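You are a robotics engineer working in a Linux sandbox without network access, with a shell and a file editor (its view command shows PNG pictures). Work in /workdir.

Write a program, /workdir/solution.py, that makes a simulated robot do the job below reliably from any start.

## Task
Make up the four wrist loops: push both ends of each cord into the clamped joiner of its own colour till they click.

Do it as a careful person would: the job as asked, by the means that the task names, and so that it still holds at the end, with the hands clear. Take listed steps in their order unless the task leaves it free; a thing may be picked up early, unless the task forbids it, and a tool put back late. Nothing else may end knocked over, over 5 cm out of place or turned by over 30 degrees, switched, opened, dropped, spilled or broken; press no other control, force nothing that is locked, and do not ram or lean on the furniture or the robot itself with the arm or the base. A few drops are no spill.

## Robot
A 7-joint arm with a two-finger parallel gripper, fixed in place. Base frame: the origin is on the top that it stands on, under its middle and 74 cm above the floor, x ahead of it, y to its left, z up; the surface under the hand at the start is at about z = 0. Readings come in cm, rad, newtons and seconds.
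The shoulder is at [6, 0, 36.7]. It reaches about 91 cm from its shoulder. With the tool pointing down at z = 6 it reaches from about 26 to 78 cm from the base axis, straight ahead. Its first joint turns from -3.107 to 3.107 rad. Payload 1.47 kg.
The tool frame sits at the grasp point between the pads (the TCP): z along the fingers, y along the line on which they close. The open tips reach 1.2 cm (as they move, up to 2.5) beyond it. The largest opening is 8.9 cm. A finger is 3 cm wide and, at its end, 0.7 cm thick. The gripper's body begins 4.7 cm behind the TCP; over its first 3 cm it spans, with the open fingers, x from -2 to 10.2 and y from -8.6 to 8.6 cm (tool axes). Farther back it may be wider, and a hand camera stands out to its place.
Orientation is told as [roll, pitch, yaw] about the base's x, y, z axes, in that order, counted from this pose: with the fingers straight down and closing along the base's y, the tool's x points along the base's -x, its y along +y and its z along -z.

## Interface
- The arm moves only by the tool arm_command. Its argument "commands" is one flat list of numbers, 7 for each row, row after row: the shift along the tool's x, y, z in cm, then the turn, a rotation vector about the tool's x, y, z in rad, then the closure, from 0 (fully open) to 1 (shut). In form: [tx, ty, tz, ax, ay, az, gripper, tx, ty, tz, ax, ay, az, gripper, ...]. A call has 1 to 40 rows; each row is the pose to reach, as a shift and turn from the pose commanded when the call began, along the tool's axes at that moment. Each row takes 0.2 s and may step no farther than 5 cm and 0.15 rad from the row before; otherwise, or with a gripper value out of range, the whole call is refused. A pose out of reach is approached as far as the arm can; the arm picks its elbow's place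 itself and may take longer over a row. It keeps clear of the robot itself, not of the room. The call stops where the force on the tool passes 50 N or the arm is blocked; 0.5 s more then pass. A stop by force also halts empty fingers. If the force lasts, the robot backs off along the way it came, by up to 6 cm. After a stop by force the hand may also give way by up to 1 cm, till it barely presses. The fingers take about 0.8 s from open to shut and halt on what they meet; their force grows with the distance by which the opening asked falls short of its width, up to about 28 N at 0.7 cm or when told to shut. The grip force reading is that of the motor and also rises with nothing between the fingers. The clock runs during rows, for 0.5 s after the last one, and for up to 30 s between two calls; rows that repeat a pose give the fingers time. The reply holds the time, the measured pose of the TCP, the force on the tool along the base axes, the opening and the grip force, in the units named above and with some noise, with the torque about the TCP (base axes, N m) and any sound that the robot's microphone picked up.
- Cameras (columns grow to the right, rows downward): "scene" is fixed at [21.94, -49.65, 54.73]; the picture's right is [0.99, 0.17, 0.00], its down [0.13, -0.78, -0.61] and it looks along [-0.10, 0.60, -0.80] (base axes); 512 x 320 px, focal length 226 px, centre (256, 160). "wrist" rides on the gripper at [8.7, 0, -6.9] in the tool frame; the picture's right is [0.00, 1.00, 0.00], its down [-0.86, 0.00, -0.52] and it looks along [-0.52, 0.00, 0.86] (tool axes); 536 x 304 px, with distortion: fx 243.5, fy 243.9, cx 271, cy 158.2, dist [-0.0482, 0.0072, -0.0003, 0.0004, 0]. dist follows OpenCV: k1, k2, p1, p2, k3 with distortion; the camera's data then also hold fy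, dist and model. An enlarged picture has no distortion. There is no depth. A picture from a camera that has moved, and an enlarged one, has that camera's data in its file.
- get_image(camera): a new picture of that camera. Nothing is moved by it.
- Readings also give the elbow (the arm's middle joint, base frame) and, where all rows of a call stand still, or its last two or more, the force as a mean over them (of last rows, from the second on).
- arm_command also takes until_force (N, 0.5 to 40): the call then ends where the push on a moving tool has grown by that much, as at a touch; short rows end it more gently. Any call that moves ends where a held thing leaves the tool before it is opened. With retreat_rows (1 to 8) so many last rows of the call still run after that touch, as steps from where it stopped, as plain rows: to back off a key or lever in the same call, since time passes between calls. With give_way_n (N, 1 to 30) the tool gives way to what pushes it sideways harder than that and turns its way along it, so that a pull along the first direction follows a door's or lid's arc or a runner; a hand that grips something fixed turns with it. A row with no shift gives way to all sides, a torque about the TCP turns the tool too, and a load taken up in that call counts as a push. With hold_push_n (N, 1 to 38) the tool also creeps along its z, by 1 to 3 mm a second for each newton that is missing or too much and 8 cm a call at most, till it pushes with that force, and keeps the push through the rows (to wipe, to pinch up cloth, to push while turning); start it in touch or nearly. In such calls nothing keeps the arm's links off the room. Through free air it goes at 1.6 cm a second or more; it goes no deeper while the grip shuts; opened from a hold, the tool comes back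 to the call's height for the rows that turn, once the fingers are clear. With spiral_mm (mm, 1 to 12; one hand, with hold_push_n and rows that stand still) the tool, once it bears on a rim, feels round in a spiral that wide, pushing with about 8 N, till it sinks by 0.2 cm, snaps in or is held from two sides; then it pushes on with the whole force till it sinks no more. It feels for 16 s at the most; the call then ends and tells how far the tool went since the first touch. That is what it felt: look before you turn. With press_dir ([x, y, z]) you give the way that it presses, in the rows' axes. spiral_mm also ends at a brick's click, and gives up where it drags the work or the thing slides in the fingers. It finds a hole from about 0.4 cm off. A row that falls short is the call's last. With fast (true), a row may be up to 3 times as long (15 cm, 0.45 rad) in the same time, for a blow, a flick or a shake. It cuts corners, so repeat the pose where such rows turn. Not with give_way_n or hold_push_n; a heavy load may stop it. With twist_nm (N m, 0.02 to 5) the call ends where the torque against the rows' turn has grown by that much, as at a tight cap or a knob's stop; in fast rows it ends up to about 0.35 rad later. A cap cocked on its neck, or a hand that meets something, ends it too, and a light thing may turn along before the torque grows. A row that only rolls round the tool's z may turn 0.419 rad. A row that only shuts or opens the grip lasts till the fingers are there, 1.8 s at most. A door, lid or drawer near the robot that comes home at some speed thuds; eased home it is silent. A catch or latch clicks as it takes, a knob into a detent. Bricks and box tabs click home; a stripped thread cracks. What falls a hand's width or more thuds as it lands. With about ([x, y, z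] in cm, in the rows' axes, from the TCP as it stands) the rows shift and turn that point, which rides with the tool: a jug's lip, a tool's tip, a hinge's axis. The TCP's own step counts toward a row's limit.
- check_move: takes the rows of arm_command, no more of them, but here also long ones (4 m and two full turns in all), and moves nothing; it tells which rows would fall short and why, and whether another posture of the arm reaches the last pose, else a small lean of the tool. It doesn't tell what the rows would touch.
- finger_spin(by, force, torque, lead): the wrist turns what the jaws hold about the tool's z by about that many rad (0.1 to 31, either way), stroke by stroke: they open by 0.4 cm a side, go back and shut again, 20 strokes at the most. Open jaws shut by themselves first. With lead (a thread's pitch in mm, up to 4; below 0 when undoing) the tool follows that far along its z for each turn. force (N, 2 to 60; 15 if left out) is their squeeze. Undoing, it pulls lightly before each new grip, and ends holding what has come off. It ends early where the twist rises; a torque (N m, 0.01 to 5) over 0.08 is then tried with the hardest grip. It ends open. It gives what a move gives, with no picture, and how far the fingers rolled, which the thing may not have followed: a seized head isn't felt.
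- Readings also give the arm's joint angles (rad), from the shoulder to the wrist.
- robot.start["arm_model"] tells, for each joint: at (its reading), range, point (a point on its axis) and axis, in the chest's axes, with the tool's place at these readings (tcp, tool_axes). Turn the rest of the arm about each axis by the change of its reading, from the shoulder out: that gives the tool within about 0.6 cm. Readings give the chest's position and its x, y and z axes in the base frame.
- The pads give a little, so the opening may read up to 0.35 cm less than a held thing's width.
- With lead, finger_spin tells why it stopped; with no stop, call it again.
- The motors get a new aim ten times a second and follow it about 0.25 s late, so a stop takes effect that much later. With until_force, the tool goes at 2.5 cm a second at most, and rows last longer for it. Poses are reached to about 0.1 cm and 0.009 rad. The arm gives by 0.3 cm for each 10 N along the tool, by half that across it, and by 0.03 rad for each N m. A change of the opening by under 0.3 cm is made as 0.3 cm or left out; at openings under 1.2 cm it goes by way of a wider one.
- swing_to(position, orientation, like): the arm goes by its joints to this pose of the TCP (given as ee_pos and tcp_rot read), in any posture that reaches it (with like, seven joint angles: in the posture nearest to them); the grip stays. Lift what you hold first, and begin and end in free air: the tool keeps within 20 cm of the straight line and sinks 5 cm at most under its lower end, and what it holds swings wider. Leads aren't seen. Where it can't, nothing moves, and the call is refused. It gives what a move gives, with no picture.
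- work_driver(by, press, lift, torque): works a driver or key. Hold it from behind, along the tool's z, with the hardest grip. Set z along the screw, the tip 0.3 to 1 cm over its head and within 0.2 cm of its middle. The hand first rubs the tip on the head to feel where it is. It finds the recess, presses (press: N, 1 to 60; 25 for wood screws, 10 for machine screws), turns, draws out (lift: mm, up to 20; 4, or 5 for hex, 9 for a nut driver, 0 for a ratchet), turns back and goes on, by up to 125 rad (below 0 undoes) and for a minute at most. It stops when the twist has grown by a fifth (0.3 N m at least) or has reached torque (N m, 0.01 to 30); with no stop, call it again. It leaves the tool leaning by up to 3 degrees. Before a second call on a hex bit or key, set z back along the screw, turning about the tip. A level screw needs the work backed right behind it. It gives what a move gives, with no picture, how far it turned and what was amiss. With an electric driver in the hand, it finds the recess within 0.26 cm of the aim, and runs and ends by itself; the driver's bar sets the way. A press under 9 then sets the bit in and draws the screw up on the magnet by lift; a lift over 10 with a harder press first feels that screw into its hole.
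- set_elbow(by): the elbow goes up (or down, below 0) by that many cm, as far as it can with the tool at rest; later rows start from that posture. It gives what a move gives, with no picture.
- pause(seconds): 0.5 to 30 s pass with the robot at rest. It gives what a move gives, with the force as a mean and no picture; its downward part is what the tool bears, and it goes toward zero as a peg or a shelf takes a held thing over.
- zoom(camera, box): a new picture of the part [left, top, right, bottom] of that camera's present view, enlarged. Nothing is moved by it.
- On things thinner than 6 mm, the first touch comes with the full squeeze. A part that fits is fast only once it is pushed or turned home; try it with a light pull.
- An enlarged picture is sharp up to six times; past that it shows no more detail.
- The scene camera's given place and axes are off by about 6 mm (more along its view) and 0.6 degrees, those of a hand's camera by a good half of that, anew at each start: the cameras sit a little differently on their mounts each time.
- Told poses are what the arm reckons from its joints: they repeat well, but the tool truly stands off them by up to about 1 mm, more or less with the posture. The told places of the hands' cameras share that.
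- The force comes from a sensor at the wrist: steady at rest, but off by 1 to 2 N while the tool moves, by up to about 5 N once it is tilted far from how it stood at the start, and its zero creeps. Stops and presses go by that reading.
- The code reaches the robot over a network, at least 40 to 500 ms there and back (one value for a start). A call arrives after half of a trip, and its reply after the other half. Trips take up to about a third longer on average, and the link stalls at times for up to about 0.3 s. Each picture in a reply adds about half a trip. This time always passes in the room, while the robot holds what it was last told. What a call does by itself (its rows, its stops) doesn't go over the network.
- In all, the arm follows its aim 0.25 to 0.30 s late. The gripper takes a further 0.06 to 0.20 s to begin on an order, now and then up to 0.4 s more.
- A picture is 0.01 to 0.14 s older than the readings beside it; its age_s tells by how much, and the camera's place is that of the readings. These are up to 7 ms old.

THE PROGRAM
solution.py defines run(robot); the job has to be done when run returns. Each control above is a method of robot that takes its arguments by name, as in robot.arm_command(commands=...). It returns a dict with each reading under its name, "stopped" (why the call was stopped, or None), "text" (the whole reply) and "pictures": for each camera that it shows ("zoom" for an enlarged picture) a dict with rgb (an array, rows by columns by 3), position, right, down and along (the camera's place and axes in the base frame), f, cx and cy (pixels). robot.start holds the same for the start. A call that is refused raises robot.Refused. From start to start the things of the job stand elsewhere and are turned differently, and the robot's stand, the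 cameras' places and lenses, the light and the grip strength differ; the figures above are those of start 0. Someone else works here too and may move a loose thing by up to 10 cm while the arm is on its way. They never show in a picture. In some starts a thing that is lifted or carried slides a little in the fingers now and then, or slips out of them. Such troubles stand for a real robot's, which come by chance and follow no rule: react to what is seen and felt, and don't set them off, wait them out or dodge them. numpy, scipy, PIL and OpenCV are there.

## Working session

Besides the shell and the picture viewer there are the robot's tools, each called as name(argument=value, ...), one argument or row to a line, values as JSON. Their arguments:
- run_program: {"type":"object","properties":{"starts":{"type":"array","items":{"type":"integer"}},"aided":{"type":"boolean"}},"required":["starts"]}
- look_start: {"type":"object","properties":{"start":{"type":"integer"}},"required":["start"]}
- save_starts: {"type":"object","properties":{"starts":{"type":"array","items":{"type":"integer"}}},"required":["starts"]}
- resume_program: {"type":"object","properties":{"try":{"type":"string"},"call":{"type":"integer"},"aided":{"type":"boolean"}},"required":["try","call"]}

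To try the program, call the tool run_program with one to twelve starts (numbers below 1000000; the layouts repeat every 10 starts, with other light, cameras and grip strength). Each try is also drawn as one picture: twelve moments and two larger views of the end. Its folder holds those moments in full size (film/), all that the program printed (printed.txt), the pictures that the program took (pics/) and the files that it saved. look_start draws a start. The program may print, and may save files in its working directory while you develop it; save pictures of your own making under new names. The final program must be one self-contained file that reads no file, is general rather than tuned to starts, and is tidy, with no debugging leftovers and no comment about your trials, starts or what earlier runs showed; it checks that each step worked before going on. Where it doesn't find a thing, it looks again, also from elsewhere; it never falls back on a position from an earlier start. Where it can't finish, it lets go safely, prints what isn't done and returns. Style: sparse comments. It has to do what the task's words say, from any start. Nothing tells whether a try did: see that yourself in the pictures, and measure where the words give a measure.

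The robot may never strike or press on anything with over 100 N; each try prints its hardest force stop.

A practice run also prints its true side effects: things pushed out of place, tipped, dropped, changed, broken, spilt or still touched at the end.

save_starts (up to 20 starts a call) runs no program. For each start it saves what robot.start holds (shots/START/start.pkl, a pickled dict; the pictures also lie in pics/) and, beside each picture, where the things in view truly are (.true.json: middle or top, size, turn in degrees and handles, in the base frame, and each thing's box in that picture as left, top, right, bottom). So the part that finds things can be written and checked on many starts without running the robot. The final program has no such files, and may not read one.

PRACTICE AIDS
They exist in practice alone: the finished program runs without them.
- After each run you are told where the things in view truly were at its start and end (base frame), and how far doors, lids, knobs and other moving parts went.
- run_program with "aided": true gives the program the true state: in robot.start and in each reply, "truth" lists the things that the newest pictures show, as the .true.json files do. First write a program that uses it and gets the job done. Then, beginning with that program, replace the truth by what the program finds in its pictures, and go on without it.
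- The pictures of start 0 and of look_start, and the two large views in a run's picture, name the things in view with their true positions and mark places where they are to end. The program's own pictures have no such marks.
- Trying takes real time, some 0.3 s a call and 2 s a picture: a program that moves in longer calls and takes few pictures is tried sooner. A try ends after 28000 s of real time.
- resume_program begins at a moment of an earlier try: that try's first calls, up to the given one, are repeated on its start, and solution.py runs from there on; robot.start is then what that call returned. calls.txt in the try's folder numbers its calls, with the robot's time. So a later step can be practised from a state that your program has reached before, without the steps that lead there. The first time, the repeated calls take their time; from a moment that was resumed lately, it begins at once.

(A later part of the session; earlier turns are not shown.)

run_program(
  starts=[40,41,42,43,44,45,46,47,48,49],
  aided=true,
)

```text
start 40: the program ran to its end; ended at 595 s after 413 calls; force stops 0; side effects: none; picture: runs/021_start40/film.png
truly, at the start (base frame, cm): red loop cord middle [54.7, -23.6, 0.3]; red cord end middle [49.7, -15.0, 0.5], turned 17.0 degrees; red cord end middle [54.0, -13.7, 0.5], turned 17.0 degrees; black loop cord middle [9.7, -29.6, 0.2]; black cord end middle [9.4, -19.7, 0.5], turned -11.0 degrees; black cord end middle [13.7, -20.5, 0.5], turned -11.0 degrees; green loop cord middle [78.5, -14.5, 0.3]; green cord end middle [76.2, -4.9, 0.5], turned 1.0 degrees; green cord end middle [80.6, -4.8, 0.5], turned 1.0 degrees; blue loop cord middle [19.1, -14.6, 0.3]; wrist loop card middle [34.2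, 16.2, 9.0], turned 3.0 degrees
truly, at the end (base frame, cm): red loop cord middle [31.6, -13.2, 1.6]; red cord end middle [29.9, -3.7, 2.9], turned 2.0 degrees; red cord end middle [32.5, -3.5, 2.9], turned 3.0 degrees; black loop cord middle [39.4, -12.9, 1.6]; black cord end middle [40.1, -3.2, 2.9], turned 3.0 degrees; green loop cord middle [46.5, -12.5, 1.6]; green cord end middle [45.1, -3.0, 3.0], turned 2.0 degrees; green cord end middle [47.7, -2.9, 2.9], turned 3.0 degrees; blue loop cord middle [54.5, -12.2, 1.6]; blue cord end middle [52.7, -2.6, 3.0], turned 3.0 degrees; blue cord end middle [55.3, -2.6, 2.9], turned 3.0 degrees; wrist loop card middle [34.2, 16.2, 9.0], turned 3.0 degrees
]) -> [52.73 -2.05  3.  ] (0.51610094 0.018 0.039)
[212-227] press ([52.73 -2.05  3.  ] [-2.82 -0.08  2.2 ]) -> (True 1.153) 
== black seated [] plugs (Plug(13.66 -20.25 78) Plug(9.34 -19.72 79)) pts 111 t 314.3
[238-248] grip_plug (black Plug(13.66 -20.25 78)) -> [-1.1  -0.    2.15] 
[248-253] carry (black 1 [-1.1  -0.    2.15]) -> True 
[253-254] check_grip ([-1.1  -0.    2.15]) -> [-2.85 -0.09  2.15] (0.080 -0.089 0.000 0.027)
[254-257] line_up ([40.13 -2.6   3.  ] [-2.85 -0.09  2.15]) -> [40.16 -2.6   3.  ] (0.78517836 0.032 0.023)
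[257-269] press ([40.16 -2.6   3.  ] [-2.85 -0.09  2.15]) -> (True 1.103) 
[276-276] survey ((black) [ 22.61 -19.     1.37]) -> None 
[271-276] find_again (black [ 22.61 -19.     1.37]) -> None 
== black seated [1] plugs (Plug(26.58 -24.24 198)) pts 30 t 391.9
[280-290] grip_plug (black Plug(26.58 -24.24 198)) -> [-1.12 -0.    2.22] 
[290-294] carry (black -1 [-1.12 -0.    2.22]) -> True 
[294-295] check_grip ([-1.12 -0.    2.22]) -> [-2.87 -0.08  2.22] (0.051 -0.083 0.011 0.027)
[295-300] line_up ([37.53 -2.72  3.  ] [-2.87 -0.08  2.22]) -> [37.55 -2.72  3.  ] (0.7638712 0.022 0.014)
[300-313] press ([37.55 -2.72  3.  ] [-2.87 -0.08  2.22]) -> (True 1.048) 
== green seated [] plugs (Plug(76.09 -4.95 93) Plug(80.44 -4.96 92)) pts 137 t 451.6
[321-331] grip_plug (green Plug(76.09 -4.95 93)) -> [-1.13 -0.    2.26] 
[331-335] carry (green -1 [-1.13 -0.    2.26]) -> True 
[335-336] check_grip ([-1.13 -0.    2.26]) -> [-2.88 -0.08  2.26] (0.078 -0.081 0.014 0.015)
[336-342] line_up ([45.12 -2.38  3.  ] [-2.88 -0.08  2.26]) -> [45.15 -2.38  3.  ] (0.6488721 0.024 0.023)
[342-356] press ([45.15 -2.38  3.  ] [-2.88 -0.08  2.26]) -> (True 1.175) 
[361-361] survey ((green) [ 62.87 -10.12   1.64]) -> None 
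[358-361] find_again (green [ 62.87 -10.12   1.64]) -> None 
== green seated [-1] plugs (Plug(60.73 -22.04 350)) pts 127 t 525.3
[366-376] grip_plug (green Plug(60.73 -22.04 350)) -> [-1.14 -0.    2.21] 
[376-379] carry (green 1 [-1.14 -0.    2.21]) -> True 
[379-380] check_grip ([-1.14 -0.    2.21]) -> [-2.89 -0.07  2.21] (0.051 -0.073 0.018 0.014)
[380-386] line_up ([47.72 -2.27  3.  ] [-2.89 -0.07  2.21]) -> [47.76 -2.27  3.  ] (0.62724656 0.039 0.033)
[386-399] press ([47.76 -2.27  3.  ] [-2.89 -0.07  2.21]) -> (True 1.000) 
[404-408] empty_holes ((red black)) -> () [1. 1. 1. 1.]
[408-411] empty_holes ((green blue)) -> () [1. 1. 1. 1.]
END t 594.5 calls 413 pics 51 real 1074 failures {'red': 2, 'black': 2, 'green': 2, 'blue': 3}

start 41: the program ran to its end; ended at 575 s after 418 calls; force stops 0; side effects: none; picture: runs/021_start41/film.png
truly, at the start (base frame, cm): red loop cord middle [49.5, -30.7, 0.3]; red cord end middle [47.8, -20.9, 0.5], turned -3.0 degrees; red cord end middle [52.2, -21.2, 0.5], turned -3.0 degrees; black loop cord middle [10.0, -29.9, 0.3]; green loop cord middle [70.8, -35.4, 0.3]; green cord end middle [67.8, -25.9, 0.5], turned 5.0 degrees; green cord end middle [72.2, -25.5, 0.5], turned 5.0 degrees; blue loop cord middle [18.6, -15.2, 0.3]; wrist loop card middle [46.5, 8.2, 9.0], turned -8.0 degrees
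truly, at the end (base frame, cm): red loop cord middle [27.6, -17.5, 1.6]; red cord end middle [27.6, -7.9, 2.9], turned -6.0 degrees; red cord end middle [30.2, -8.3, 3.0], turned -6.0 degrees; black loop cord middle [35.6, -18.3, 1.6]; black cord end middle [37.7, -8.9, 3.0], turned -6.0 degrees; green loop cord middle [42.7, -19.1, 1.6]; green cord end middle [42.7, -9.5, 3.0], turned -6.0 degrees; green cord end middle [45.3, -9.8, 3.0], turned -6.0 degrees; blue loop cord middle [50.8, -20.0, 1.6]; blue cord end middle [50.3, -10.3, 3.0], turned -6.0 degrees; blue cord end middle [52.8, -10.6, 3.0], turned -6.0 degrees; wrist loop card middle [46.5, 8.2, 9.0], turned -8.0 degrees
-0.    2.23] 
[247-250] carry (black 1 [-1.1  -0.    2.23]) -> True 
[250-251] check_grip ([-1.1  -0.    2.23]) -> [-2.85  0.01  2.23] (0.020 0.007 -0.027 0.028)
[251-254] line_up ([37.82 -8.36  2.94] [-2.85  0.01  2.23]) -> [37.78 -8.36  2.94] (0.7545585 -0.038 -0.016)
[254-269] press ([37.78 -8.36  2.94] [-2.85  0.01  2.23]) -> (True 1.184) 
[275-275] survey ((black) [ 18.1  -20.7    1.27]) -> None 
[271-275] find_again (black [ 18.1  -20.7    1.27]) -> None 
== black seated [1] plugs (Plug(21.14 -27.54 188)) pts 26 t 374.5
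moves 0 ()
[277-277] shift_cord (black) -> [ 35.04 -22.14   2.94] 
[281-281] survey ((black) [ 35.04 -22.14   2.94]) -> None 
[277-281] find_again (black [ 35.04 -22.14   2.94]) -> None 
== black seated [1] plugs (Plug(21.29 -27.53 188)) pts 249 t 379.3
[284-294] grip_plug (black Plug(21.29 -27.53 188)) -> [-1.12  0.    2.21] 
[294-298] carry (black -1 [-1.12  0.    2.21]) -> True 
[298-299] check_grip ([-1.12  0.    2.21]) -> [-2.87  0.    2.21] (0.037 0.003 -0.030 0.026)
[299-305] line_up ([35.23 -8.08  2.94] [-2.87  0.    2.21]) -> [35.23 -8.08  2.94] (0.78599143 -0.006 0.000)
[305-318] press ([35.23 -8.08  2.94] [-2.87  0.    2.21]) -> (True 1.161) 
== green seated [] plugs (Plug(71.99 -25.72 98) Plug(67.62 -26.25 96)) pts 112 t 438.3
[327-337] grip_plug (green Plug(67.62 -26.25 96)) -> [-1.1  -0.    2.22] 
[337-340] carry (green -1 [-1.1  -0.    2.22]) -> True 
[340-341] check_grip ([-1.1  -0.    2.22]) -> [-2.85 -0.03  2.22] (-0.010 -0.030 -0.008 0.017)
[341-347] line_up ([42.79 -8.89  2.94] [-2.85 -0.03  2.22]) -> [42.79 -8.89  2.94] (0.61838174 -0.005 -0.000)
[347-361] press ([42.79 -8.89  2.94] [-2.85 -0.03  2.22]) -> (True 1.172) 
[366-366] survey ((green) [ 59.45 -25.17   1.3 ]) -> None 
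[363-366] find_again (green [ 59.45 -25.17   1.3 ]) -> None 
== green seated [-1] plugs (Plug(55.22 -30.38 343)) pts 135 t 506.2
[371-381] grip_plug (green Plug(55.22 -30.38 343)) -> [-1.12  0.    2.22] 
[381-384] carry (green 1 [-1.12  0.    2.22]) -> True 
[384-385] check_grip ([-1.12  0.    2.22]) -> [-2.87  0.01  2.22] (-0.029 0.012 0.006 0.017)
[385-388] line_up ([45.38 -9.17  2.94] [-2.87  0.01  2.22]) -> [45.39 -9.17  2.94] (0.5841955 0.014 0.000)
[388-404] press ([45.39 -9.17  2.94] [-2.87  0.01  2.22]) -> (True 1.222) 
[409-413] empty_holes ((red black)) -> () [1. 1. 1. 1.]
[413-416] empty_holes ((green blue)) -> () [0.88 0.92 1.   1.  ]
END t 574.7 calls 418 pics 53 real 1062 failures {'red': 2, 'black': 3, 'green': 2, 'blue': 3}

start 42: the program ran to its end; ended at 664 s after 438 calls; force stops 0; side effects: none; picture: runs/021_start42/film.png
truly, at the start (base frame, cm): red loop cord middle [61.6, -16.3, 0.3]; red cord end middle [64.8, -6.9, 0.5], turned -32.0 degrees; red cord end middle [68.6, -9.3, 0.5], turned -32.0 degrees; black loop cord middle [8.8, -24.5, 0.3]; black cord end middle [11.3, -14.8, 0.5], turned -27.0 degrees; black cord end middle [15.2, -16.8, 0.5], turned -27.0 degrees; green loop cord middle [77.8, -8.7, 0.3]; green cord end middle [75.0, 0.8, 0.5], turned 4.0 degrees; green cord end middle [79.4, 1.1, 0.5], turned 4.0 degrees; blue loop cord middle [35.7, -18.3, 0.3]; blue cord end middle [35.7, -8.4, 0.5], turned 13.0 degrees; wrist loop card middle [44.4, 14.5, 9.0], turned 6.0 degrees
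truly, at the end (base frame, cm): red loop cord middle [32.8, -13.4, 1.6]; red cord end middle [31.1, -3.9, 3.0], turned 4.0 degrees; red cord end middle [33.8, -3.9, 3.0], turned 4.0 degrees; black loop cord middle [40.9, -12.9, 1.6]; black cord end middle [38.7, -3.4, 3.0], turned 4.0 degrees; black cord end middle [41.3, -3.4, 3.0], turned 4.0 degrees; green loop cord middle [48.1, -12.4, 1.6]; green cord end middle [46.3, -3.0, 2.9], turned 4.0 degrees; green cord end middle [48.9, -2.7, 3.0], turned 4.0 degrees; blue loop cord middle [55.6, -12.0, 1.6]; blue cord end middle [53.9, -2.5, 3.0], turned 4.0 degrees; blue cord end middle [56.5, -2.3, 2.9], turned 4.0 degrees; wrist loop card middle [44.4, 14.5, 9.0], turned 6.0 degrees
 2.21] (-0.003 0.036 -0.001 0.012)
[243-249] line_up ([46.18 -2.29  2.96] [-2.8   0.04  2.21]) -> [46.14 -2.29  2.96] (0.6433749 -0.036 0.022)
[249-262] press ([46.14 -2.29  2.96] [-2.8   0.04  2.21]) -> (True 1.022) 
[273-273] survey ((green) [ 62.27 -21.65   0.  ]) -> None 
[264-273] find_again (green [62.67 -6.95  1.63]) -> None 
== green seated [-1] plugs (Plug(62.17 -21.65 353)) pts 145 t 414.4
[276-286] grip_plug (green Plug(62.17 -21.65 353)) -> [-1.06 -0.    2.18] 
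[286-289] carry (green 1 [-1.06 -0.    2.18]) -> True 
[289-290] check_grip ([-1.06 -0.    2.18]) -> [-2.82  0.04  2.18] (0.160 0.037 0.018 0.011)
[290-296] line_up ([48.77 -2.12  2.96] [-2.82  0.04  2.18]) -> [48.78 -2.12  2.96] (0.65670776 0.005 0.021)
[296-308] press ([48.78 -2.12  2.96] [-2.82  0.04  2.18]) -> (True 1.127) 
== black seated [] plugs (Plug(15.16 -17.10 62) Plug(11.37 -14.82 63)) pts 168 t 474.3
moves 32 (([ 13.07 -21.08   0.  ] 7.439 [ 23.07 -21.08   0.  ] -0.300))
[318-328] pinch (black [ 13.07 -21.08   0.  ] 7.439) -> True 
[313-334] shift_cord (black) -> [ 23.05 -21.11   9.5 ] 
[346-352] survey ((black) [ 27.45 -16.01   0.  ]) -> None 
[334-352] find_again (black [ 23.05 -21.11   9.5 ]) -> None 
== black seated [] plugs (Plug(26.19 -17.42 49) Plug(11.73 -13.47 102)) pts 165 t 531.6
[354-364] grip_plug (black Plug(26.19 -17.42 49)) -> [-1.08 -0.    2.16] 
[364-367] carry (black 1 [-1.08 -0.    2.16]) -> True 
[367-368] check_grip ([-1.08 -0.    2.16]) -> [-2.83  0.01  2.16] (0.058 0.007 -0.010 0.020)
[368-371] line_up ([41.19 -2.62  2.96] [-2.83  0.01  2.16]) -> [41.17 -2.62  2.96] (0.78386736 -0.019 0.035)
[371-383] press ([41.17 -2.62  2.96] [-2.83  0.01  2.16]) -> (True 1.037) 
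[389-389] survey ((black) [ 26.19 -17.42   0.5 ]) -> None 
[385-389] find_again (black [ 26.19 -17.42   0.5 ]) -> None 
== black seated [1] plugs (Plug(29.08 -21.97 187)) pts 38 t 592.9
[393-403] grip_plug (black Plug(29.08 -21.97 187)) -> [-1.09  0.    2.22] 
[403-407] carry (black -1 [-1.09  0.    2.22]) -> True 
[407-408] check_grip ([-1.09  0.    2.22]) -> [-2.84  0.06  2.22] (0.057 0.056 0.004 0.020)
[408-411] line_up ([38.59 -2.79  2.96] [-2.84  0.06  2.22]) -> [38.57 -2.79  2.96] (0.7897104 -0.021 -0.016)
[411-423] press ([38.57 -2.79  2.96] [-2.84  0.06  2.22]) -> (True 1.112) 
[429-433] empty_holes ((red black)) -> () [1. 1. 1. 1.]
[433-436] empty_holes ((green blue)) -> () [1. 1. 1. 1.]
END t 663.4 calls 438 pics 60 real 1191 failures {'red': 2, 'black': 3, 'green': 2, 'blue': 2}

start 43: the program ran to its end; ended at 651 s after 418 calls; force stops 0; side effects: none; picture: runs/021_start43/film.png
truly, at the start (base frame, cm): red loop cord middle [48.1, -36.2, 0.3]; red cord end middle [47.7, -26.3, 0.5], turned -11.0 degrees; red cord end middle [52.0, -27.1, 0.5], turned -11.0 degrees; black loop cord middle [8.9, -32.7, 0.2]; green loop cord middle [74.6, -26.0, 0.3]; green cord end middle [71.6, -16.5, 0.5], turned 5.0 degrees; green cord end middle [76.0, -16.2, 0.5], turned 5.0 degrees; blue loop cord middle [29.6, -33.4, 0.3]; wrist loop card middle [42.3, 7.7, 9.0], turned -10.0 degrees
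truly, at the end (base frame, cm): red loop cord middle [29.7, -19.8, 1.6]; red cord end middle [30.2, -10.2, 3.0], turned -11.0 degrees; black loop cord middle [37.4, -21.4, 1.6]; black cord end middle [37.6, -11.8, 3.0], turned -11.0 degrees; black cord end middle [40.2, -12.2, 2.9], turned -11.0 degrees; green loop cord middle [44.1, -22.7, 1.6]; green cord end middle [45.1, -13.1, 3.0], turned -11.0 degrees; green cord end middle [47.6, -13.8, 2.9], turned -11.0 degrees; blue loop cord middle [56.3, -22.8, 1.1]; blue cord end middle [52.6, -14.6, 2.9], turned -11.0 degrees; blue cord end middle [55.1, -15.1, 2.9], turned -11.0 degrees; wrist loop card middle [42.3, 7.7, 9.0], turned -10.0 degrees
 -0.023)
[209-225] press ([ 55.23 -14.46   2.99] [-2.81  0.    2.23]) -> (True 1.159) 
== black seated [] plugs (Plug(11.05 -23.14 90) Plug(6.65 -23.03 90)) pts 101 t 342.1
[234-244] grip_plug (black Plug(11.05 -23.14 90)) -> [-1.06  0.    2.2 ] 
[244-248] carry (black 1 [-1.06  0.    2.2 ]) -> True 
[248-249] check_grip ([-1.06  0.    2.2 ]) -> [-2.81  0.07  2.2 ] (0.085 0.067 0.012 0.024)
[249-253] line_up ([ 40.34 -11.53   2.99] [-2.81  0.07  2.2 ]) -> [ 40.34 -11.53   2.99] (0.7959265 -0.002 0.019)
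[253-268] press ([ 40.34 -11.53   2.99] [-2.81  0.07  2.2 ]) -> (True 1.141) 
[275-275] survey ((black) [ 19.41 -23.76   1.32]) -> None 
[270-275] find_again (black [ 19.41 -23.76   1.32]) -> None 
== black seated [1] plugs (Plug(22.03 -29.54 184)) pts 26 t 422.6
[279-289] grip_plug (black Plug(22.03 -29.54 184)) -> [-1.11  0.    2.21] 
[289-294] carry (black -1 [-1.11  0.    2.21]) -> True 
[294-295] check_grip ([-1.11  0.    2.21]) -> [-2.86  0.02  2.21] (0.090 0.022 -0.017 0.022)
[295-300] line_up ([ 37.79 -11.03   2.99] [-2.86  0.02  2.21]) -> [ 37.77 -11.03   2.99] (0.7989428 -0.017 0.024)
[300-311] press ([ 37.77 -11.03   2.99] [-2.86  0.02  2.21]) -> (True 1.007) 
== green seated [] plugs (Plug(71.56 -16.51 95) Plug(75.95 -16.22 95)) pts 137 t 486.9
[319-329] grip_plug (green Plug(71.56 -16.51 95)) -> [-1.03 -0.    2.23] 
[329-333] carry (green -1 [-1.03 -0.    2.23]) -> True 
[333-334] check_grip ([-1.03 -0.    2.23]) -> [-2.78  0.04  2.23] (0.073 0.037 0.005 0.012)
[334-337] line_up ([ 45.25 -12.5    2.99] [-2.78  0.04  2.23]) -> [ 45.23 -12.49   2.99] (0.6410872 -0.014 0.024)
[337-353] press ([ 45.23 -12.49   2.99] [-2.78  0.04  2.23]) -> (True 1.191) 
[364-371] survey ((green) [ 44.32 -14.24   0.  ]) -> None 
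[355-371] find_again (green [ 59.82 -20.74   1.55]) -> None 
== green seated [-1] plugs (Plug(55.74 -34.98 340)) pts 152 t 580.5
[376-386] grip_plug (green Plug(55.74 -34.98 340)) -> [-1.01 -0.    2.22] 
[386-389] carry (green 1 [-1.01 -0.    2.22]) -> True 
[389-390] check_grip ([-1.01 -0.    2.22]) -> [-2.76  0.01  2.22] (0.053 0.010 0.011 0.013)
[390-393] line_up ([ 47.8  -13.     2.99] [-2.76  0.01  2.22]) -> [ 47.8  -13.     2.99] (0.6512872 -0.001 -0.003)
[393-405] press ([ 47.8  -13.     2.99] [-2.76  0.01  2.22]) -> (True 1.031) 
[410-413] empty_holes ((red black)) -> () [1. 1. 1. 1.]
[413-416] empty_holes ((green blue)) -> () [1. 1. 1. 1.]
END t 651.1 calls 418 pics 53 real 1148 failures {'red': 2, 'black': 2, 'green': 2, 'blue': 2}

start 44: the program ran to its end; ended at 874 s after 601 calls; force stops 0; side effects: none; picture: runs/021_start44/film.png
truly, at the start (base frame, cm): red loop cord middle [35.1, -21.7, 0.2]; red cord end middle [25.9, -25.6, 0.5], turned 100.0 degrees; red cord end middle [25.2, -21.3, 0.5], turned 100.0 degrees; black loop cord middle [15.3, -73.3, 0.3]; black cord end middle [5.4, -72.4, 0.5], turned 72.0 degrees; black cord end middle [6.8, -68.2, 0.5], turned 72.0 degrees; green loop cord middle [26.4, -8.3, 0.3]; green cord end middle [16.5, -8.0, 0.5], turned 75.0 degrees; green cord end middle [17.6, -3.7, 0.5], turned 75.0 degrees; blue loop cord middle [17.2, -52.6, 0.3]; blue cord end middle [10.6, -60.0, 0.5], turned 125.0 degrees; blue cord end middle [8.0, -56.5, 0.5], turned 125.0 degrees
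truly, at the end (base frame, cm): red loop cord middle [18.6, -47.1, 1.6]; red cord end middle [9.1, -48.7, 2.9], turned 92.0 degrees; red cord end middle [9.0, -46.1, 2.9], turned 93.0 degrees; black loop cord middle [18.4, -39.6, 1.6]; black cord end middle [8.9, -41.1, 2.9], turned 93.0 degrees; black cord end middle [8.7, -38.5, 2.9], turned 93.0 degrees; green loop cord middle [18.0, -31.7, 1.6]; green cord end middle [8.5, -33.5, 3.0], turned 92.0 degrees; green cord end middle [8.4, -30.9, 2.9], turned 93.0 degrees; blue loop cord middle [16.6, -26.7, 1.5]; blue cord end middle [8.3, -25.9, 2.9], turned 92.0 degrees; blue cord end middle [8.1, -23.3, 3.0], turned 93.0 degrees; wrist loop card middle [-11.7, -43.5, 9.0], turned 92.0 degrees
.001 0.011)
[416-428] press ([  7.9  -33.59   2.94] [-2.88  0.02  2.19]) -> (True 1.080) 
[433-433] survey ((green) [ 19.56 -25.63   0.5 ]) -> None 
[430-433] find_again (green [ 19.56 -25.63   0.5 ]) -> None 
== green seated [-1] plugs (Plug(19.57 -17.10 119)) pts 132 t 647.6
[436-446] grip_plug (green Plug(19.57 -17.10 119)) -> [-1.01  0.    2.2 ] 
[446-449] carry (green 1 [-1.01  0.    2.2 ]) -> True 
[449-450] check_grip ([-1.01  0.    2.2 ]) -> [-2.76  0.05  2.2 ] (-0.016 0.050 0.015 0.041)
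[450-454] line_up ([  7.78 -31.     2.94] [-2.76  0.05  2.2 ]) -> [  7.78 -31.     2.94] (0.6499761 -0.003 -0.007)
[454-466] press ([  7.78 -31.     2.94] [-2.76  0.05  2.2 ]) -> (True 1.118) 
== blue seated [-1] plugs (Plug(13.64 -20.34 168)) pts 143 t 705.5
moves 44 (([ 18.99 -21.62   0.  ] 6.075 [ 22.99 -23.62   0.  ] 0.600))
[478-486] pinch (blue [ 18.99 -21.62   0.  ] 9.217) -> True 
[472-491] shift_cord (blue) -> [ 22.98 -23.63   9.51] 
[495-495] survey ((blue) [ 22.98 -23.63   9.51]) -> None 
[491-495] find_again (blue [ 22.98 -23.63   9.51]) -> None 
== blue seated [-1] plugs (Plug(14.07 -21.54 174)) pts 146 t 735.6
moves 13 (([ 20.54 -22.2    0.  ] 9.309 [ 24.54 -26.2    0.  ] -0.000))
[499-506] pinch (blue [ 20.54 -22.2    0.  ] 9.309) -> True 
[495-511] shift_cord (blue) -> [ 24.51 -26.18   9.5 ] 
[515-515] survey ((blue) [ 24.51 -26.18   9.5 ]) -> None 
[511-515] find_again (blue [ 24.51 -26.18   9.5 ]) -> None 
== blue seated [-1] plugs (Plug(17.67 -21.79 151)) pts 136 t 765.7
moves 31 (([ 22.52 -24.38   0.  ] 5.841 [ 20.52 -28.38   0.  ] -0.000))
[524-531] pinch (blue [ 22.52 -24.38   0.  ] 5.841) -> True 
[515-536] shift_cord (blue) -> [ 20.53 -28.36   9.49] 
[555-555] survey ((blue) [ 10.63 -27.06   0.  ]) -> None 
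[536-555] find_again (blue [ 20.53 -28.36   9.49]) -> None 
== blue seated [-1] plugs (Plug(15.55 -25.14 155)) pts 144 t 814.6
[558-568] grip_plug (blue Plug(15.55 -25.14 155)) -> [-1.14  0.    2.22] 
[568-570] carry (blue 1 [-1.14  0.    2.22]) -> True 
[570-571] check_grip ([-1.14  0.    2.22]) -> [-2.89  0.05  2.22] (0.080 0.055 0.043 0.009)
[571-577] line_up ([  7.44 -23.41   2.94] [-2.89  0.05  2.22]) -> [  7.44 -23.43   2.94] (0.6439472 -0.021 -0.000)
[577-587] press ([  7.44 -23.43   2.94] [-2.89  0.05  2.22]) -> (True 0.961) 
[592-595] empty_holes ((red black)) -> () [1. 1. 1. 1.]
[595-598] empty_holes ((green blue)) -> () [1. 1. 1. 1.]
END t 873.5 calls 601 pics 77 real 1528 failures {'red': 3, 'black': 2, 'green': 3, 'blue': 8}

start 45: the program ran to its end; ended at 674 s after 463 calls; force stops 0; side effects: none; picture: runs/021_start45/film.png
truly, at the start (base frame, cm): red loop cord middle [75.2, -8.9, 0.3]; black loop cord middle [19.4, -18.0, 0.3]; black cord end middle [17.8, -8.2, 0.5], turned -3.0 degrees; black cord end middle [22.2, -8.4, 0.5], turned -3.0 degrees; green loop cord middle [71.5, -24.6, 0.3]; green cord end middle [73.9, -14.9, 0.5], turned -27.0 degrees; green cord end middle [77.9, -16.9, 0.5], turned -27.0 degrees; blue loop cord middle [31.9, -33.3, 0.2]; blue cord end middle [26.0, -25.3, 0.5], turned 23.0 degrees; blue cord end middle [30.1, -23.5, 0.5], turned 23.0 degrees
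truly, at the end (base frame, cm): red loop cord middle [30.7, -16.0, 1.6]; red cord end middle [29.9, -6.4, 3.0], turned -1.0 degrees; red cord end middle [32.5, -6.6, 3.0], turned -1.0 degrees; black loop cord middle [38.9, -16.1, 1.6]; black cord end middle [40.1, -6.6, 3.0], turned -1.0 degrees; green loop cord middle [46.0, -16.3, 1.6]; green cord end middle [45.1, -6.7, 3.0], turned -1.0 degrees; green cord end middle [47.7, -6.7, 3.0], turned -1.0 degrees; blue loop cord middle [54.1, -16.4, 1.6]; blue cord end middle [52.7, -6.8, 3.0], turned -1.0 degrees; blue cord end middle [55.3, -6.9, 2.9], turned -1.0 degrees; wrist loop card middle [49.0, 11.6, 9.0], turned 4.0 degrees
.84 -0.01  2.22]) -> [37.49 -5.86  2.98] (0.7361697 0.013 -0.006)
[260-274] press ([37.49 -5.86  2.98] [-2.84 -0.01  2.22]) -> (True 1.153) 
== green seated [] plugs (Plug(73.86 -14.96 63) Plug(77.71 -16.97 63)) pts 177 t 371.7
[282-291] grip_plug (green Plug(73.86 -14.96 63)) -> [-1.12 -0.    2.17] 
[291-294] carry (green -1 [-1.12 -0.    2.17]) -> True 
[294-295] check_grip ([-1.12 -0.    2.17]) -> [-2.87 -0.01  2.17] (0.112 -0.011 0.006 0.012)
[295-298] line_up ([45.07 -6.03  2.98] [-2.87 -0.01  2.17]) -> [45.08 -6.03  2.98] (0.62937284 0.008 0.022)
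[298-311] press ([45.08 -6.03  2.98] [-2.87 -0.01  2.17]) -> (True 1.176) 
[316-316] survey ((green) [ 62.78 -16.99   1.49]) -> None 
[313-316] find_again (green [ 62.78 -16.99   1.49]) -> None 
== green seated [-1] plugs (Plug(59.27 -26.07 349)) pts 129 t 440.5
[319-326] grip_plug (green Plug(59.27 -26.07 349)) -> [-1.15 -0.    2.21] 
[326-329] carry (green 1 [-1.15 -0.    2.21]) -> True 
[329-330] check_grip ([-1.15 -0.    2.21]) -> [-2.9  -0.02  2.21] (0.131 -0.020 0.013 0.013)
[330-336] line_up ([47.67 -6.09  2.98] [-2.9  -0.02  2.21]) -> [47.68 -6.09  2.98] (0.6244403 0.002 0.028)
[336-353] press ([47.68 -6.09  2.98] [-2.9  -0.02  2.21]) -> (True 1.289) 
== red seated [] plugs (Plug(71.08 0.07 126) Plug(67.50 -2.51 127)) pts 162 t 504.8
[362-371] grip_plug (red Plug(67.50 -2.51 127)) -> [-1.12 -0.    2.17] 
[371-376] carry (red -1 [-1.12 -0.    2.17]) -> True 
[376-377] check_grip ([-1.12 -0.    2.17]) -> [-2.87 -0.03  2.17] (0.153 -0.030 0.038 0.008)
[377-380] line_up ([29.88 -5.69  2.98] [-2.87 -0.03  2.17]) -> [29.88 -5.69  2.98] (0.7753452 0.002 0.043)
[380-393] press ([29.88 -5.69  2.98] [-2.87 -0.03  2.17]) -> (True 1.127) 
[405-414] survey ((red) [29.65 -6.99  0.  ]) -> None 
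[395-414] find_again (red [ 46.25 -12.49   1.94]) -> None 
== red seated [-1] plugs (Plug(43.90 -26.39 345)) pts 150 t 602.5
[417-427] grip_plug (red Plug(43.90 -26.39 345)) -> [-1.14  0.    2.14] 
[427-430] carry (red 1 [-1.14  0.    2.14]) -> True 
[430-431] check_grip ([-1.14  0.    2.14]) -> [-2.89  0.    2.14] (0.069 0.000 0.034 0.009)
[431-437] line_up ([32.48 -5.75  2.98] [-2.89  0.    2.14]) -> [32.49 -5.75  2.98] (0.75335413 0.013 0.042)
[437-449] press ([32.49 -5.75  2.98] [-2.89  0.    2.14]) -> (True 1.030) 
[455-458] empty_holes ((red black)) -> () [1. 1. 1. 1.]
[458-461] empty_holes ((green blue)) -> () [1. 1. 1. 1.]
END t 673.7 calls 463 pics 56 real 1201 failures {'red': 2, 'black': 3, 'green': 2, 'blue': 2}

start 46: the program ran to its end; ended at 650 s after 424 calls; force stops 0; side effects: none; picture: runs/021_start46/film.png
truly, at the start (base frame, cm): red loop cord middle [61.2, -2.1, 0.3]; red cord end middle [56.9, 6.8, 0.5], turned 12.0 degrees; red cord end middle [61.2, 7.8, 0.5], turned 12.0 degrees; black loop cord middle [8.9, -27.3, 0.3]; black cord end middle [8.5, -17.4, 0.5], turned 15.0 degrees; green loop cord middle [70.8, -7.3, 0.3]; green cord end middle [64.0, -0.1, 0.5], turned 30.0 degrees; green cord end middle [67.6, 2.1, 0.5], turned 32.0 degrees; blue loop cord middle [18.4, -24.8, 0.3]; wrist loop card middle [38.4, 19.6, 9.0], turned 0.0 degrees
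truly, at the end (base frame, cm): red loop cord middle [26.7, -11.0, 1.6]; red cord end middle [24.1, -1.8, 2.9], turned 9.0 degrees; red cord end middle [26.7, -1.4, 3.0], turned 9.0 degrees; black loop cord middle [34.6, -9.8, 1.6]; green loop cord middle [41.7, -8.7, 1.6]; green cord end middle [39.1, 0.5, 3.0], turned 9.0 degrees; green cord end middle [41.7, 1.0, 3.0], turned 9.0 degrees; blue loop cord middle [49.7, -7.5, 1.6]; blue cord end middle [46.6, 1.7, 3.0], turned 9.0 degrees; blue cord end middle [49.2, 2.1, 2.9], turned 9.0 degrees; wrist loop card middle [38.4, 19.6, 9.0], turned 0.0 degrees
2.22]) -> [26.67 -0.73  2.94] (0.77827895 0.024 0.005)
[225-237] press ([26.67 -0.73  2.94] [-2.81 -0.06  2.22]) -> (True 1.171) 
== green seated [] plugs (Plug(64.09 -0.23 121) Plug(67.65 1.91 122)) pts 177 t 356.9
[246-256] grip_plug (green Plug(64.09 -0.23 121)) -> [-1.09 -0.    2.23] 
[256-260] carry (green -1 [-1.09 -0.    2.23]) -> True 
[260-261] check_grip ([-1.09 -0.    2.23]) -> [-2.84 -0.08  2.23] (0.039 -0.084 -0.002 0.016)
[261-267] line_up ([39.1   1.16  2.94] [-2.84 -0.08  2.23]) -> [39.13  1.17  2.94] (0.6420077 0.033 0.003)
[267-280] press ([39.13  1.17  2.94] [-2.84 -0.08  2.23]) -> (True 1.104) 
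[286-286] survey ((green) [57.28 -4.09  1.27]) -> None 
[282-286] find_again (green [57.28 -4.09  1.27]) -> None 
== green seated [-1] plugs (Plug(56.33 -15.90 2)) pts 14 t 432.9
[289-299] grip_plug (green Plug(56.33 -15.90 2)) -> [-1.01 -0.    2.22] 
[299-302] carry (green 1 [-1.01 -0.    2.22]) -> True 
[302-303] check_grip ([-1.01 -0.    2.22]) -> [-2.76 -0.06  2.22] (-0.017 -0.058 0.012 0.011)
[303-309] line_up ([41.67  1.55  2.94] [-2.76 -0.06  2.22]) -> [41.7   1.56  2.94] (0.6316144 0.032 0.012)
[309-323] press ([41.7   1.56  2.94] [-2.76 -0.06  2.22]) -> (True 1.213) 
== black seated [] plugs (Plug(4.47 -18.47 106) Plug(8.63 -17.21 105)) pts 121 t 494.6
[333-343] grip_plug (black Plug(8.63 -17.21 105)) -> [-1.08 -0.    2.21] 
[343-349] carry (black 1 [-1.08 -0.    2.21]) -> True 
[349-350] check_grip ([-1.08 -0.    2.21]) -> [-2.83 -0.06  2.21] (0.085 -0.058 -0.014 0.023)
[350-353] line_up ([34.16  0.41  2.94] [-2.83 -0.06  2.21]) -> [34.17  0.41  2.94] (0.7742545 0.011 -0.002)
[353-367] press ([34.17  0.41  2.94] [-2.83 -0.06  2.21]) -> (True 1.121) 
[376-376] survey ((black) [ 18.13 -15.92   1.38]) -> None 
[369-376] find_again (black [ 18.13 -15.92   1.38]) -> None 
== black seated [1] plugs (Plug(23.06 -22.71 204)) pts 70 t 582.2
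[378-388] grip_plug (black Plug(23.06 -22.71 204)) -> [-1.14  0.    2.17] 
[388-392] carry (black -1 [-1.14  0.    2.17]) -> True 
[392-393] check_grip ([-1.14  0.    2.17]) -> [-2.89 -0.05  2.17] (-0.068 -0.052 -0.019 0.024)
[393-396] line_up ([31.59  0.02  2.94] [-2.89 -0.05  2.17]) -> [31.61  0.02  2.94] (0.7856804 0.022 0.010)
[396-409] press ([31.61  0.02  2.94] [-2.89 -0.05  2.17]) -> (True 1.175) 
[415-418] empty_holes ((red black)) -> () [1. 1. 1. 1.]
[418-421] empty_holes ((green blue)) -> () [1. 1. 1. 1.]
END t 650.0 calls 424 pics 47 real 1157 failures {'red': 2, 'black': 2, 'green': 2, 'blue': 2}

start 47: the program ran to its end; ended at 658 s after 428 calls; force stops 0; side effects: none; picture: runs/021_start47/film.png
truly, at the start (base frame, cm): red loop cord middle [65.3, -29.3, 0.2]; red cord end middle [58.7, -21.9, 0.5], turned 28.0 degrees; red cord end middle [62.6, -19.8, 0.5], turned 28.0 degrees; black loop cord middle [17.9, -16.7, 0.3]; black cord end middle [14.3, -7.5, 0.5], turned 9.0 degrees; black cord end middle [18.6, -6.8, 0.5], turned 9.0 degrees; green loop cord middle [78.4, -12.3, 0.3]; green cord end middle [74.0, -3.4, 0.5], turned 14.0 degrees; green cord end middle [78.3, -2.4, 0.5], turned 14.0 degrees; blue loop cord middle [21.2, -8.6, 0.4]; blue cord end middle [15.6, -1.0, 0.5], turned 33.0 degrees; blue cord end middle [19.3, 1.4, 0.5], turned 33.0 degrees; wrist loop card middle [42.2, 16.2, 9.0], turned 1.0 degrees
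truly, at the end (base frame, cm): red loop cord middle [32.3, -12.9, 1.6]; red cord end middle [30.2, -3.5, 2.9], turned 3.0 degrees; red cord end middle [32.8, -3.4, 2.9], turned 3.0 degrees; black loop cord middle [39.9, -12.5, 1.6]; black cord end middle [40.4, -2.9, 3.0], turned 3.0 degrees; green loop cord middle [47.0, -12.1, 1.6]; green cord end middle [45.4, -2.7, 2.9], turned 3.0 degrees; green cord end middle [48.0, -2.5, 3.0], turned 3.0 degrees; blue loop cord middle [53.2, -11.5, 1.6]; blue cord end middle [53.0, -2.2, 2.9], turned 3.0 degrees; blue cord end middle [55.6, -2.1, 2.9], turned 3.0 degrees; wrist loop card middle [42.2, 16.2, 9.0], turned 1.0 degrees
9] 
[257-257] survey ((black) [ 20.99 -10.57   0.  ]) -> None 
[251-257] find_again (black [ 35.29 -17.77   9.49]) -> None 
== black seated [] plugs (Plug(21.83 -11.46 127) Plug(37.75 -9.74 71)) pts 168 t 391.7
[259-269] grip_plug (black Plug(37.75 -9.74 71)) -> [-1.13 -0.    2.21] 
[269-271] carry (black 1 [-1.13 -0.    2.21]) -> True 
[271-272] check_grip ([-1.13 -0.    2.21]) -> [-2.88  0.05  2.21] (0.005 0.047 -0.018 0.022)
[272-277] line_up ([40.28 -2.24  2.85] [-2.88  0.05  2.21]) -> [40.26 -2.24  2.85] (0.79821044 -0.022 -0.035)
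[277-291] press ([40.26 -2.24  2.85] [-2.88  0.05  2.21]) -> (True 1.105) 
[296-296] survey ((black) [37.75 -9.74  0.5 ]) -> None 
[293-296] find_again (black [37.75 -9.74  0.5 ]) -> None 
== black seated [1] plugs (Plug(23.56 -14.90 146)) pts 152 t 446.2
[300-310] grip_plug (black Plug(23.56 -14.90 146)) -> [-1.11  0.    2.19] 
[310-314] carry (black -1 [-1.11  0.    2.19]) -> True 
[314-315] check_grip ([-1.11  0.    2.19]) -> [-2.86  0.04  2.19] (-0.022 0.036 -0.013 0.019)
[315-321] line_up ([37.68 -2.39  2.85] [-2.86  0.04  2.19]) -> [37.66 -2.4   2.85] (0.80521953 -0.021 -0.010)
[321-332] press ([37.66 -2.4   2.85] [-2.86  0.04  2.19]) -> (True 1.034) 
== green seated [] plugs (Plug(73.91 -3.49 104) Plug(78.18 -2.42 105)) pts 139 t 509.7
[340-350] grip_plug (green Plug(73.91 -3.49 104)) -> [-1.13  0.    2.21] 
[350-354] carry (green -1 [-1.13  0.    2.21]) -> True 
[354-355] check_grip ([-1.13  0.    2.21]) -> [-2.88  0.06  2.21] (-0.017 0.063 0.011 0.015)
[355-358] line_up ([45.27 -1.95  2.85] [-2.88  0.06  2.21]) -> [45.23 -1.95  2.85] (0.64746195 -0.037 -0.011)
[358-372] press ([45.23 -1.95  2.85] [-2.88  0.06  2.21]) -> (True 0.991) 
[378-378] survey ((green) [62.79 -8.67  1.49]) -> None 
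[374-378] find_again (green [62.79 -8.67  1.49]) -> None 
== green seated [-1] plugs (Plug(61.21 -21.15 353)) pts 19 t 584.7
[381-391] grip_plug (green Plug(61.21 -21.15 353)) -> [-1.13 -0.    2.18] 
[391-394] carry (green 1 [-1.13 -0.    2.18]) -> True 
[394-395] check_grip ([-1.13 -0.    2.18]) -> [-2.88  0.04  2.18] (-0.008 0.037 -0.022 0.013)
[395-398] line_up ([47.87 -1.8   2.85] [-2.88  0.04  2.18]) -> [47.83 -1.8   2.85] (0.6688162 -0.035 -0.020)
[398-414] press ([47.83 -1.8   2.85] [-2.88  0.04  2.18]) -> (True 1.060) 
[419-423] empty_holes ((red black)) -> () [1. 1. 1. 1.]
[423-426] empty_holes ((green blue)) -> () [1. 1. 1. 1.]
END t 658.2 calls 428 pics 52 real 1165 failures {'red': 2, 'black': 3, 'green': 2, 'blue': 3}

start 48: the program ran to its end; ended at 672 s after 469 calls; force stops 0; side effects: none; picture: runs/021_start48/film.png
truly, at the start (base frame, cm): red loop cord middle [57.7, -4.1, 0.3]; red cord end middle [60.7, 5.4, 0.5], turned -31.0 degrees; red cord end middle [64.5, 3.2, 0.5], turned -31.0 degrees; black loop cord middle [7.6, -23.9, 0.3]; green loop cord middle [72.5, -19.7, 0.3]; green cord end middle [70.9, -9.9, 0.5], turned -3.0 degrees; green cord end middle [75.3, -10.1, 0.5], turned -3.0 degrees; blue loop cord middle [19.9, -30.0, 0.2]; wrist loop card middle [37.6, 16.4, 9.0], turned 6.0 degrees
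truly, at the end (base frame, cm): red loop cord middle [22.7, -8.3, 1.6]; red cord end middle [26.1, -1.6, 3.0], turned 1.0 degrees; red cord end middle [28.7, -1.4, 2.9], turned 1.0 degrees; black loop cord middle [35.5, -10.7, 1.6]; green loop cord middle [42.7, -10.6, 1.6]; green cord end middle [41.3, -1.1, 2.9], turned 1.0 degrees; green cord end middle [43.9, -1.0, 3.0], turned 2.0 degrees; blue loop cord middle [50.8, -10.3, 1.6]; blue cord end middle [48.9, -0.8, 3.0], turned 2.0 degrees; blue cord end middle [51.5, -0.8, 3.0], turned 2.0 degrees; wrist loop card middle [37.6, 16.4, 9.0], turned 6.0 degrees
    2.19]) -> [-2.82  0.03  2.19] (-0.001 0.034 -0.019 0.022)
[282-288] line_up ([36.27 -0.58  3.06] [-2.82  0.03  2.19]) -> [36.27 -0.58  3.06] (0.7955296 0.004 0.032)
[288-302] press ([36.27 -0.58  3.06] [-2.82  0.03  2.19]) -> (True 1.248) 
[307-307] survey ((black) [ 28.4  -11.32   0.5 ]) -> None 
[304-307] find_again (black [ 28.4  -11.32   0.5 ]) -> None 
== black seated [1] plugs (Plug(19.22 -14.01 151)) pts 138 t 442.4
moves 23 (([ 25.11 -16.74   0.  ] 9.068 [ 27.11 -16.74   0.  ] -1.500))
[312-322] pinch (black [ 25.11 -16.74   0.  ] 9.068) -> True 
[307-328] shift_cord (black) -> [ 27.06 -16.71   9.5 ] 
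[334-334] survey ((black) [ 27.06 -16.71   9.5 ]) -> None 
[328-334] find_again (black [ 27.06 -16.71   9.5 ]) -> None 
== black seated [1] plugs (Plug(28.34 -6.94 97)) pts 130 t 482.2
[337-347] grip_plug (black Plug(28.34 -6.94 97)) -> [-1.1  -0.    2.15] 
[347-349] carry (black -1 [-1.1  -0.    2.15]) -> True 
[349-350] check_grip ([-1.1  -0.    2.15]) -> [-2.85  0.02  2.15] (-0.007 0.024 -0.006 0.019)
[350-356] line_up ([33.67 -0.64  3.06] [-2.85  0.02  2.15]) -> [33.67 -0.64  3.06] (0.78974825 0.004 0.014)
[356-369] press ([33.67 -0.64  3.06] [-2.85  0.02  2.15]) -> (True 1.191) 
== green seated [] plugs (Plug(75.20 -10.12 87) Plug(70.73 -9.81 88)) pts 161 t 533.8
[376-386] grip_plug (green Plug(70.73 -9.81 88)) -> [-1.08 -0.    2.21] 
[386-389] carry (green -1 [-1.08 -0.    2.21]) -> True 
[389-390] check_grip ([-1.08 -0.    2.21]) -> [-2.83  0.04  2.21] (0.032 0.043 0.016 0.012)
[390-396] line_up ([41.27 -0.45  3.06] [-2.83  0.04  2.21]) -> [41.28 -0.45  3.06] (0.6519908 0.012 0.006)
[396-410] press ([41.28 -0.45  3.06] [-2.83  0.04  2.21]) -> (True 1.266) 
[416-416] survey ((green) [ 59.69 -11.64   1.52]) -> None 
[412-416] find_again (green [ 59.69 -11.64   1.52]) -> None 
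== green seated [-1] plugs (Plug(56.39 -20.18 351)) pts 53 t 603.0
[419-429] grip_plug (green Plug(56.39 -20.18 351)) -> [-1.15 -0.    2.14] 
[429-432] carry (green 1 [-1.15 -0.    2.14]) -> True 
[432-433] check_grip ([-1.15 -0.    2.14]) -> [-2.9   0.03  2.14] (0.143 0.027 0.005 0.011)
[433-439] line_up ([43.87 -0.39  3.06] [-2.9   0.03  2.14]) -> [43.88 -0.39  3.06] (0.6391564 0.014 0.034)
[439-454] press ([43.88 -0.39  3.06] [-2.9   0.03  2.14]) -> (True 1.177) 
[459-463] empty_holes ((red black)) -> () [1. 1. 1. 1.]
[463-466] empty_holes ((green blue)) -> () [1. 1. 1. 1.]
END t 671.9 calls 469 pics 55 real 1192 failures {'red': 3, 'black': 4, 'green': 2, 'blue': 2}

start 49: the program ran to its end; ended at 606 s after 443 calls; force stops 0; side effects: none; picture: runs/021_start49/film.png
truly, at the start (base frame, cm): red loop cord middle [61.1, -7.3, 0.3]; red cord end middle [53.5, -0.9, 0.5], turned 37.0 degrees; red cord end middle [57.0, 1.7, 0.5], turned 37.0 degrees; black loop cord middle [21.0, -21.8, 0.3]; black cord end middle [16.1, -13.2, 0.5], turned 17.0 degrees; black cord end middle [20.3, -11.9, 0.5], turned 17.0 degrees; green loop cord middle [78.8, -14.7, 0.2]; green cord end middle [74.9, -5.5, 0.5], turned 10.0 degrees; green cord end middle [79.2, -4.7, 0.5], turned 10.0 degrees; blue loop cord middle [35.0, -25.0, 0.2]; blue cord end middle [35.8, -15.1, 0.5], turned -18.0 degrees; blue cord end middle [40.0, -16.4, 0.5], turned -18.0 degrees
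truly, at the end (base frame, cm): red loop cord middle [34.7, -7.0, 1.6]; red cord end middle [31.4, 2.0, 3.0], turned 13.0 degrees; red cord end middle [33.9, 2.6, 3.0], turned 13.0 degrees; black loop cord middle [42.4, -5.2, 1.6]; black cord end middle [41.3, 4.3, 3.0], turned 13.0 degrees; green loop cord middle [49.4, -3.6, 1.6]; green cord end middle [46.2, 5.4, 2.9], turned 13.0 degrees; green cord end middle [48.7, 6.0, 3.0], turned 13.0 degrees; blue loop cord middle [57.3, -1.8, 1.6]; blue cord end middle [53.6, 7.2, 3.0], turned 13.0 degrees; blue cord end middle [56.2, 7.6, 3.0], turned 13.0 degrees; wrist loop card middle [29.3, 22.0, 9.0], turned 16.0 degrees
 9.5 ] 
[274-274] survey ((black) [ 25.75 -16.15   9.5 ]) -> None 
[271-274] find_again (black [ 25.75 -16.15   9.5 ]) -> None 
== green seated [] plugs (Plug(75.01 -5.68 101) Plug(79.33 -4.70 102)) pts 109 t 358.3
[277-284] grip_plug (green Plug(75.01 -5.68 101)) -> [-1.09 -0.    2.17] 
[284-287] carry (green -1 [-1.09 -0.    2.17]) -> True 
[287-288] check_grip ([-1.09 -0.    2.17]) -> [-2.84  0.07  2.17] (-0.080 0.067 0.013 0.011)
[288-291] line_up ([46.07  6.06  2.99] [-2.84  0.07  2.17]) -> [46.05  6.06  2.99] (0.6207674 -0.016 0.008)
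[291-304] press ([46.05  6.06  2.99] [-2.84  0.07  2.17]) -> (True 1.123) 
[309-309] survey ((green) [67.47 -6.17  1.27]) -> None 
[306-309] find_again (green [67.47 -6.17  1.27]) -> None 
== green seated [-1] plugs (Plug(64.99 -10.71 0)) pts 127 t 418.4
[312-319] grip_plug (green Plug(64.99 -10.71 0)) -> [-1.15 -0.    2.19] 
[319-322] carry (green 1 [-1.15 -0.    2.19]) -> True 
[322-323] check_grip ([-1.15 -0.    2.19]) -> [-2.9   0.02  2.19] (-0.061 0.017 -0.005 0.014)
[323-326] line_up ([48.6   6.65  2.99] [-2.9   0.02  2.19]) -> [48.61  6.66  2.99] (0.62558174 0.015 0.024)
[326-341] press ([48.61  6.66  2.99] [-2.9   0.02  2.19]) -> (True 1.192) 
== black seated [] plugs (Plug(27.95 -12.15 65) Plug(15.99 -11.69 103)) pts 169 t 471.8
[348-355] grip_plug (black Plug(27.95 -12.15 65)) -> [-1.11 -0.    2.24] 
[355-358] carry (black 1 [-1.11 -0.    2.24]) -> True 
[358-359] check_grip ([-1.11 -0.    2.24]) -> [-2.86  0.05  2.24] (-0.081 0.046 0.001 0.024)
[359-365] line_up ([41.2   4.93  2.99] [-2.86  0.05  2.24]) -> [41.19  4.93  2.99] (0.757896 -0.010 0.012)
[365-380] press ([41.19  4.93  2.99] [-2.86  0.05  2.24]) -> (True 1.277) 
[386-386] survey ((black) [ 27.95 -12.15   0.5 ]) -> None 
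[382-386] find_again (black [ 27.95 -12.15   0.5 ]) -> None 
== black seated [1] plugs (Plug(31.96 -16.36 197)) pts 29 t 532.7
[392-402] grip_plug (black Plug(31.96 -16.36 197)) -> [-1.2   0.    2.19] 
[402-407] carry (black -1 [-1.2   0.    2.19]) -> True 
[407-408] check_grip ([-1.2   0.    2.19]) -> [-2.95  0.01  2.19] (-0.007 0.008 -0.014 0.026)
[408-414] line_up ([38.67  4.34  2.99] [-2.95  0.01  2.19]) -> [38.64  4.33  2.99] (0.7691823 -0.029 0.000)
[414-429] press ([38.64  4.33  2.99] [-2.95  0.01  2.19]) -> (True 1.221) 
[434-437] empty_holes ((red black)) -> () [1. 1. 1. 1.]
[437-441] empty_holes ((green blue)) -> () [1. 1. 1. 1.]
END t 605.5 calls 443 pics 52 real 1096 failures {'red': 2, 'black': 3, 'green': 2, 'blue': 3}
```

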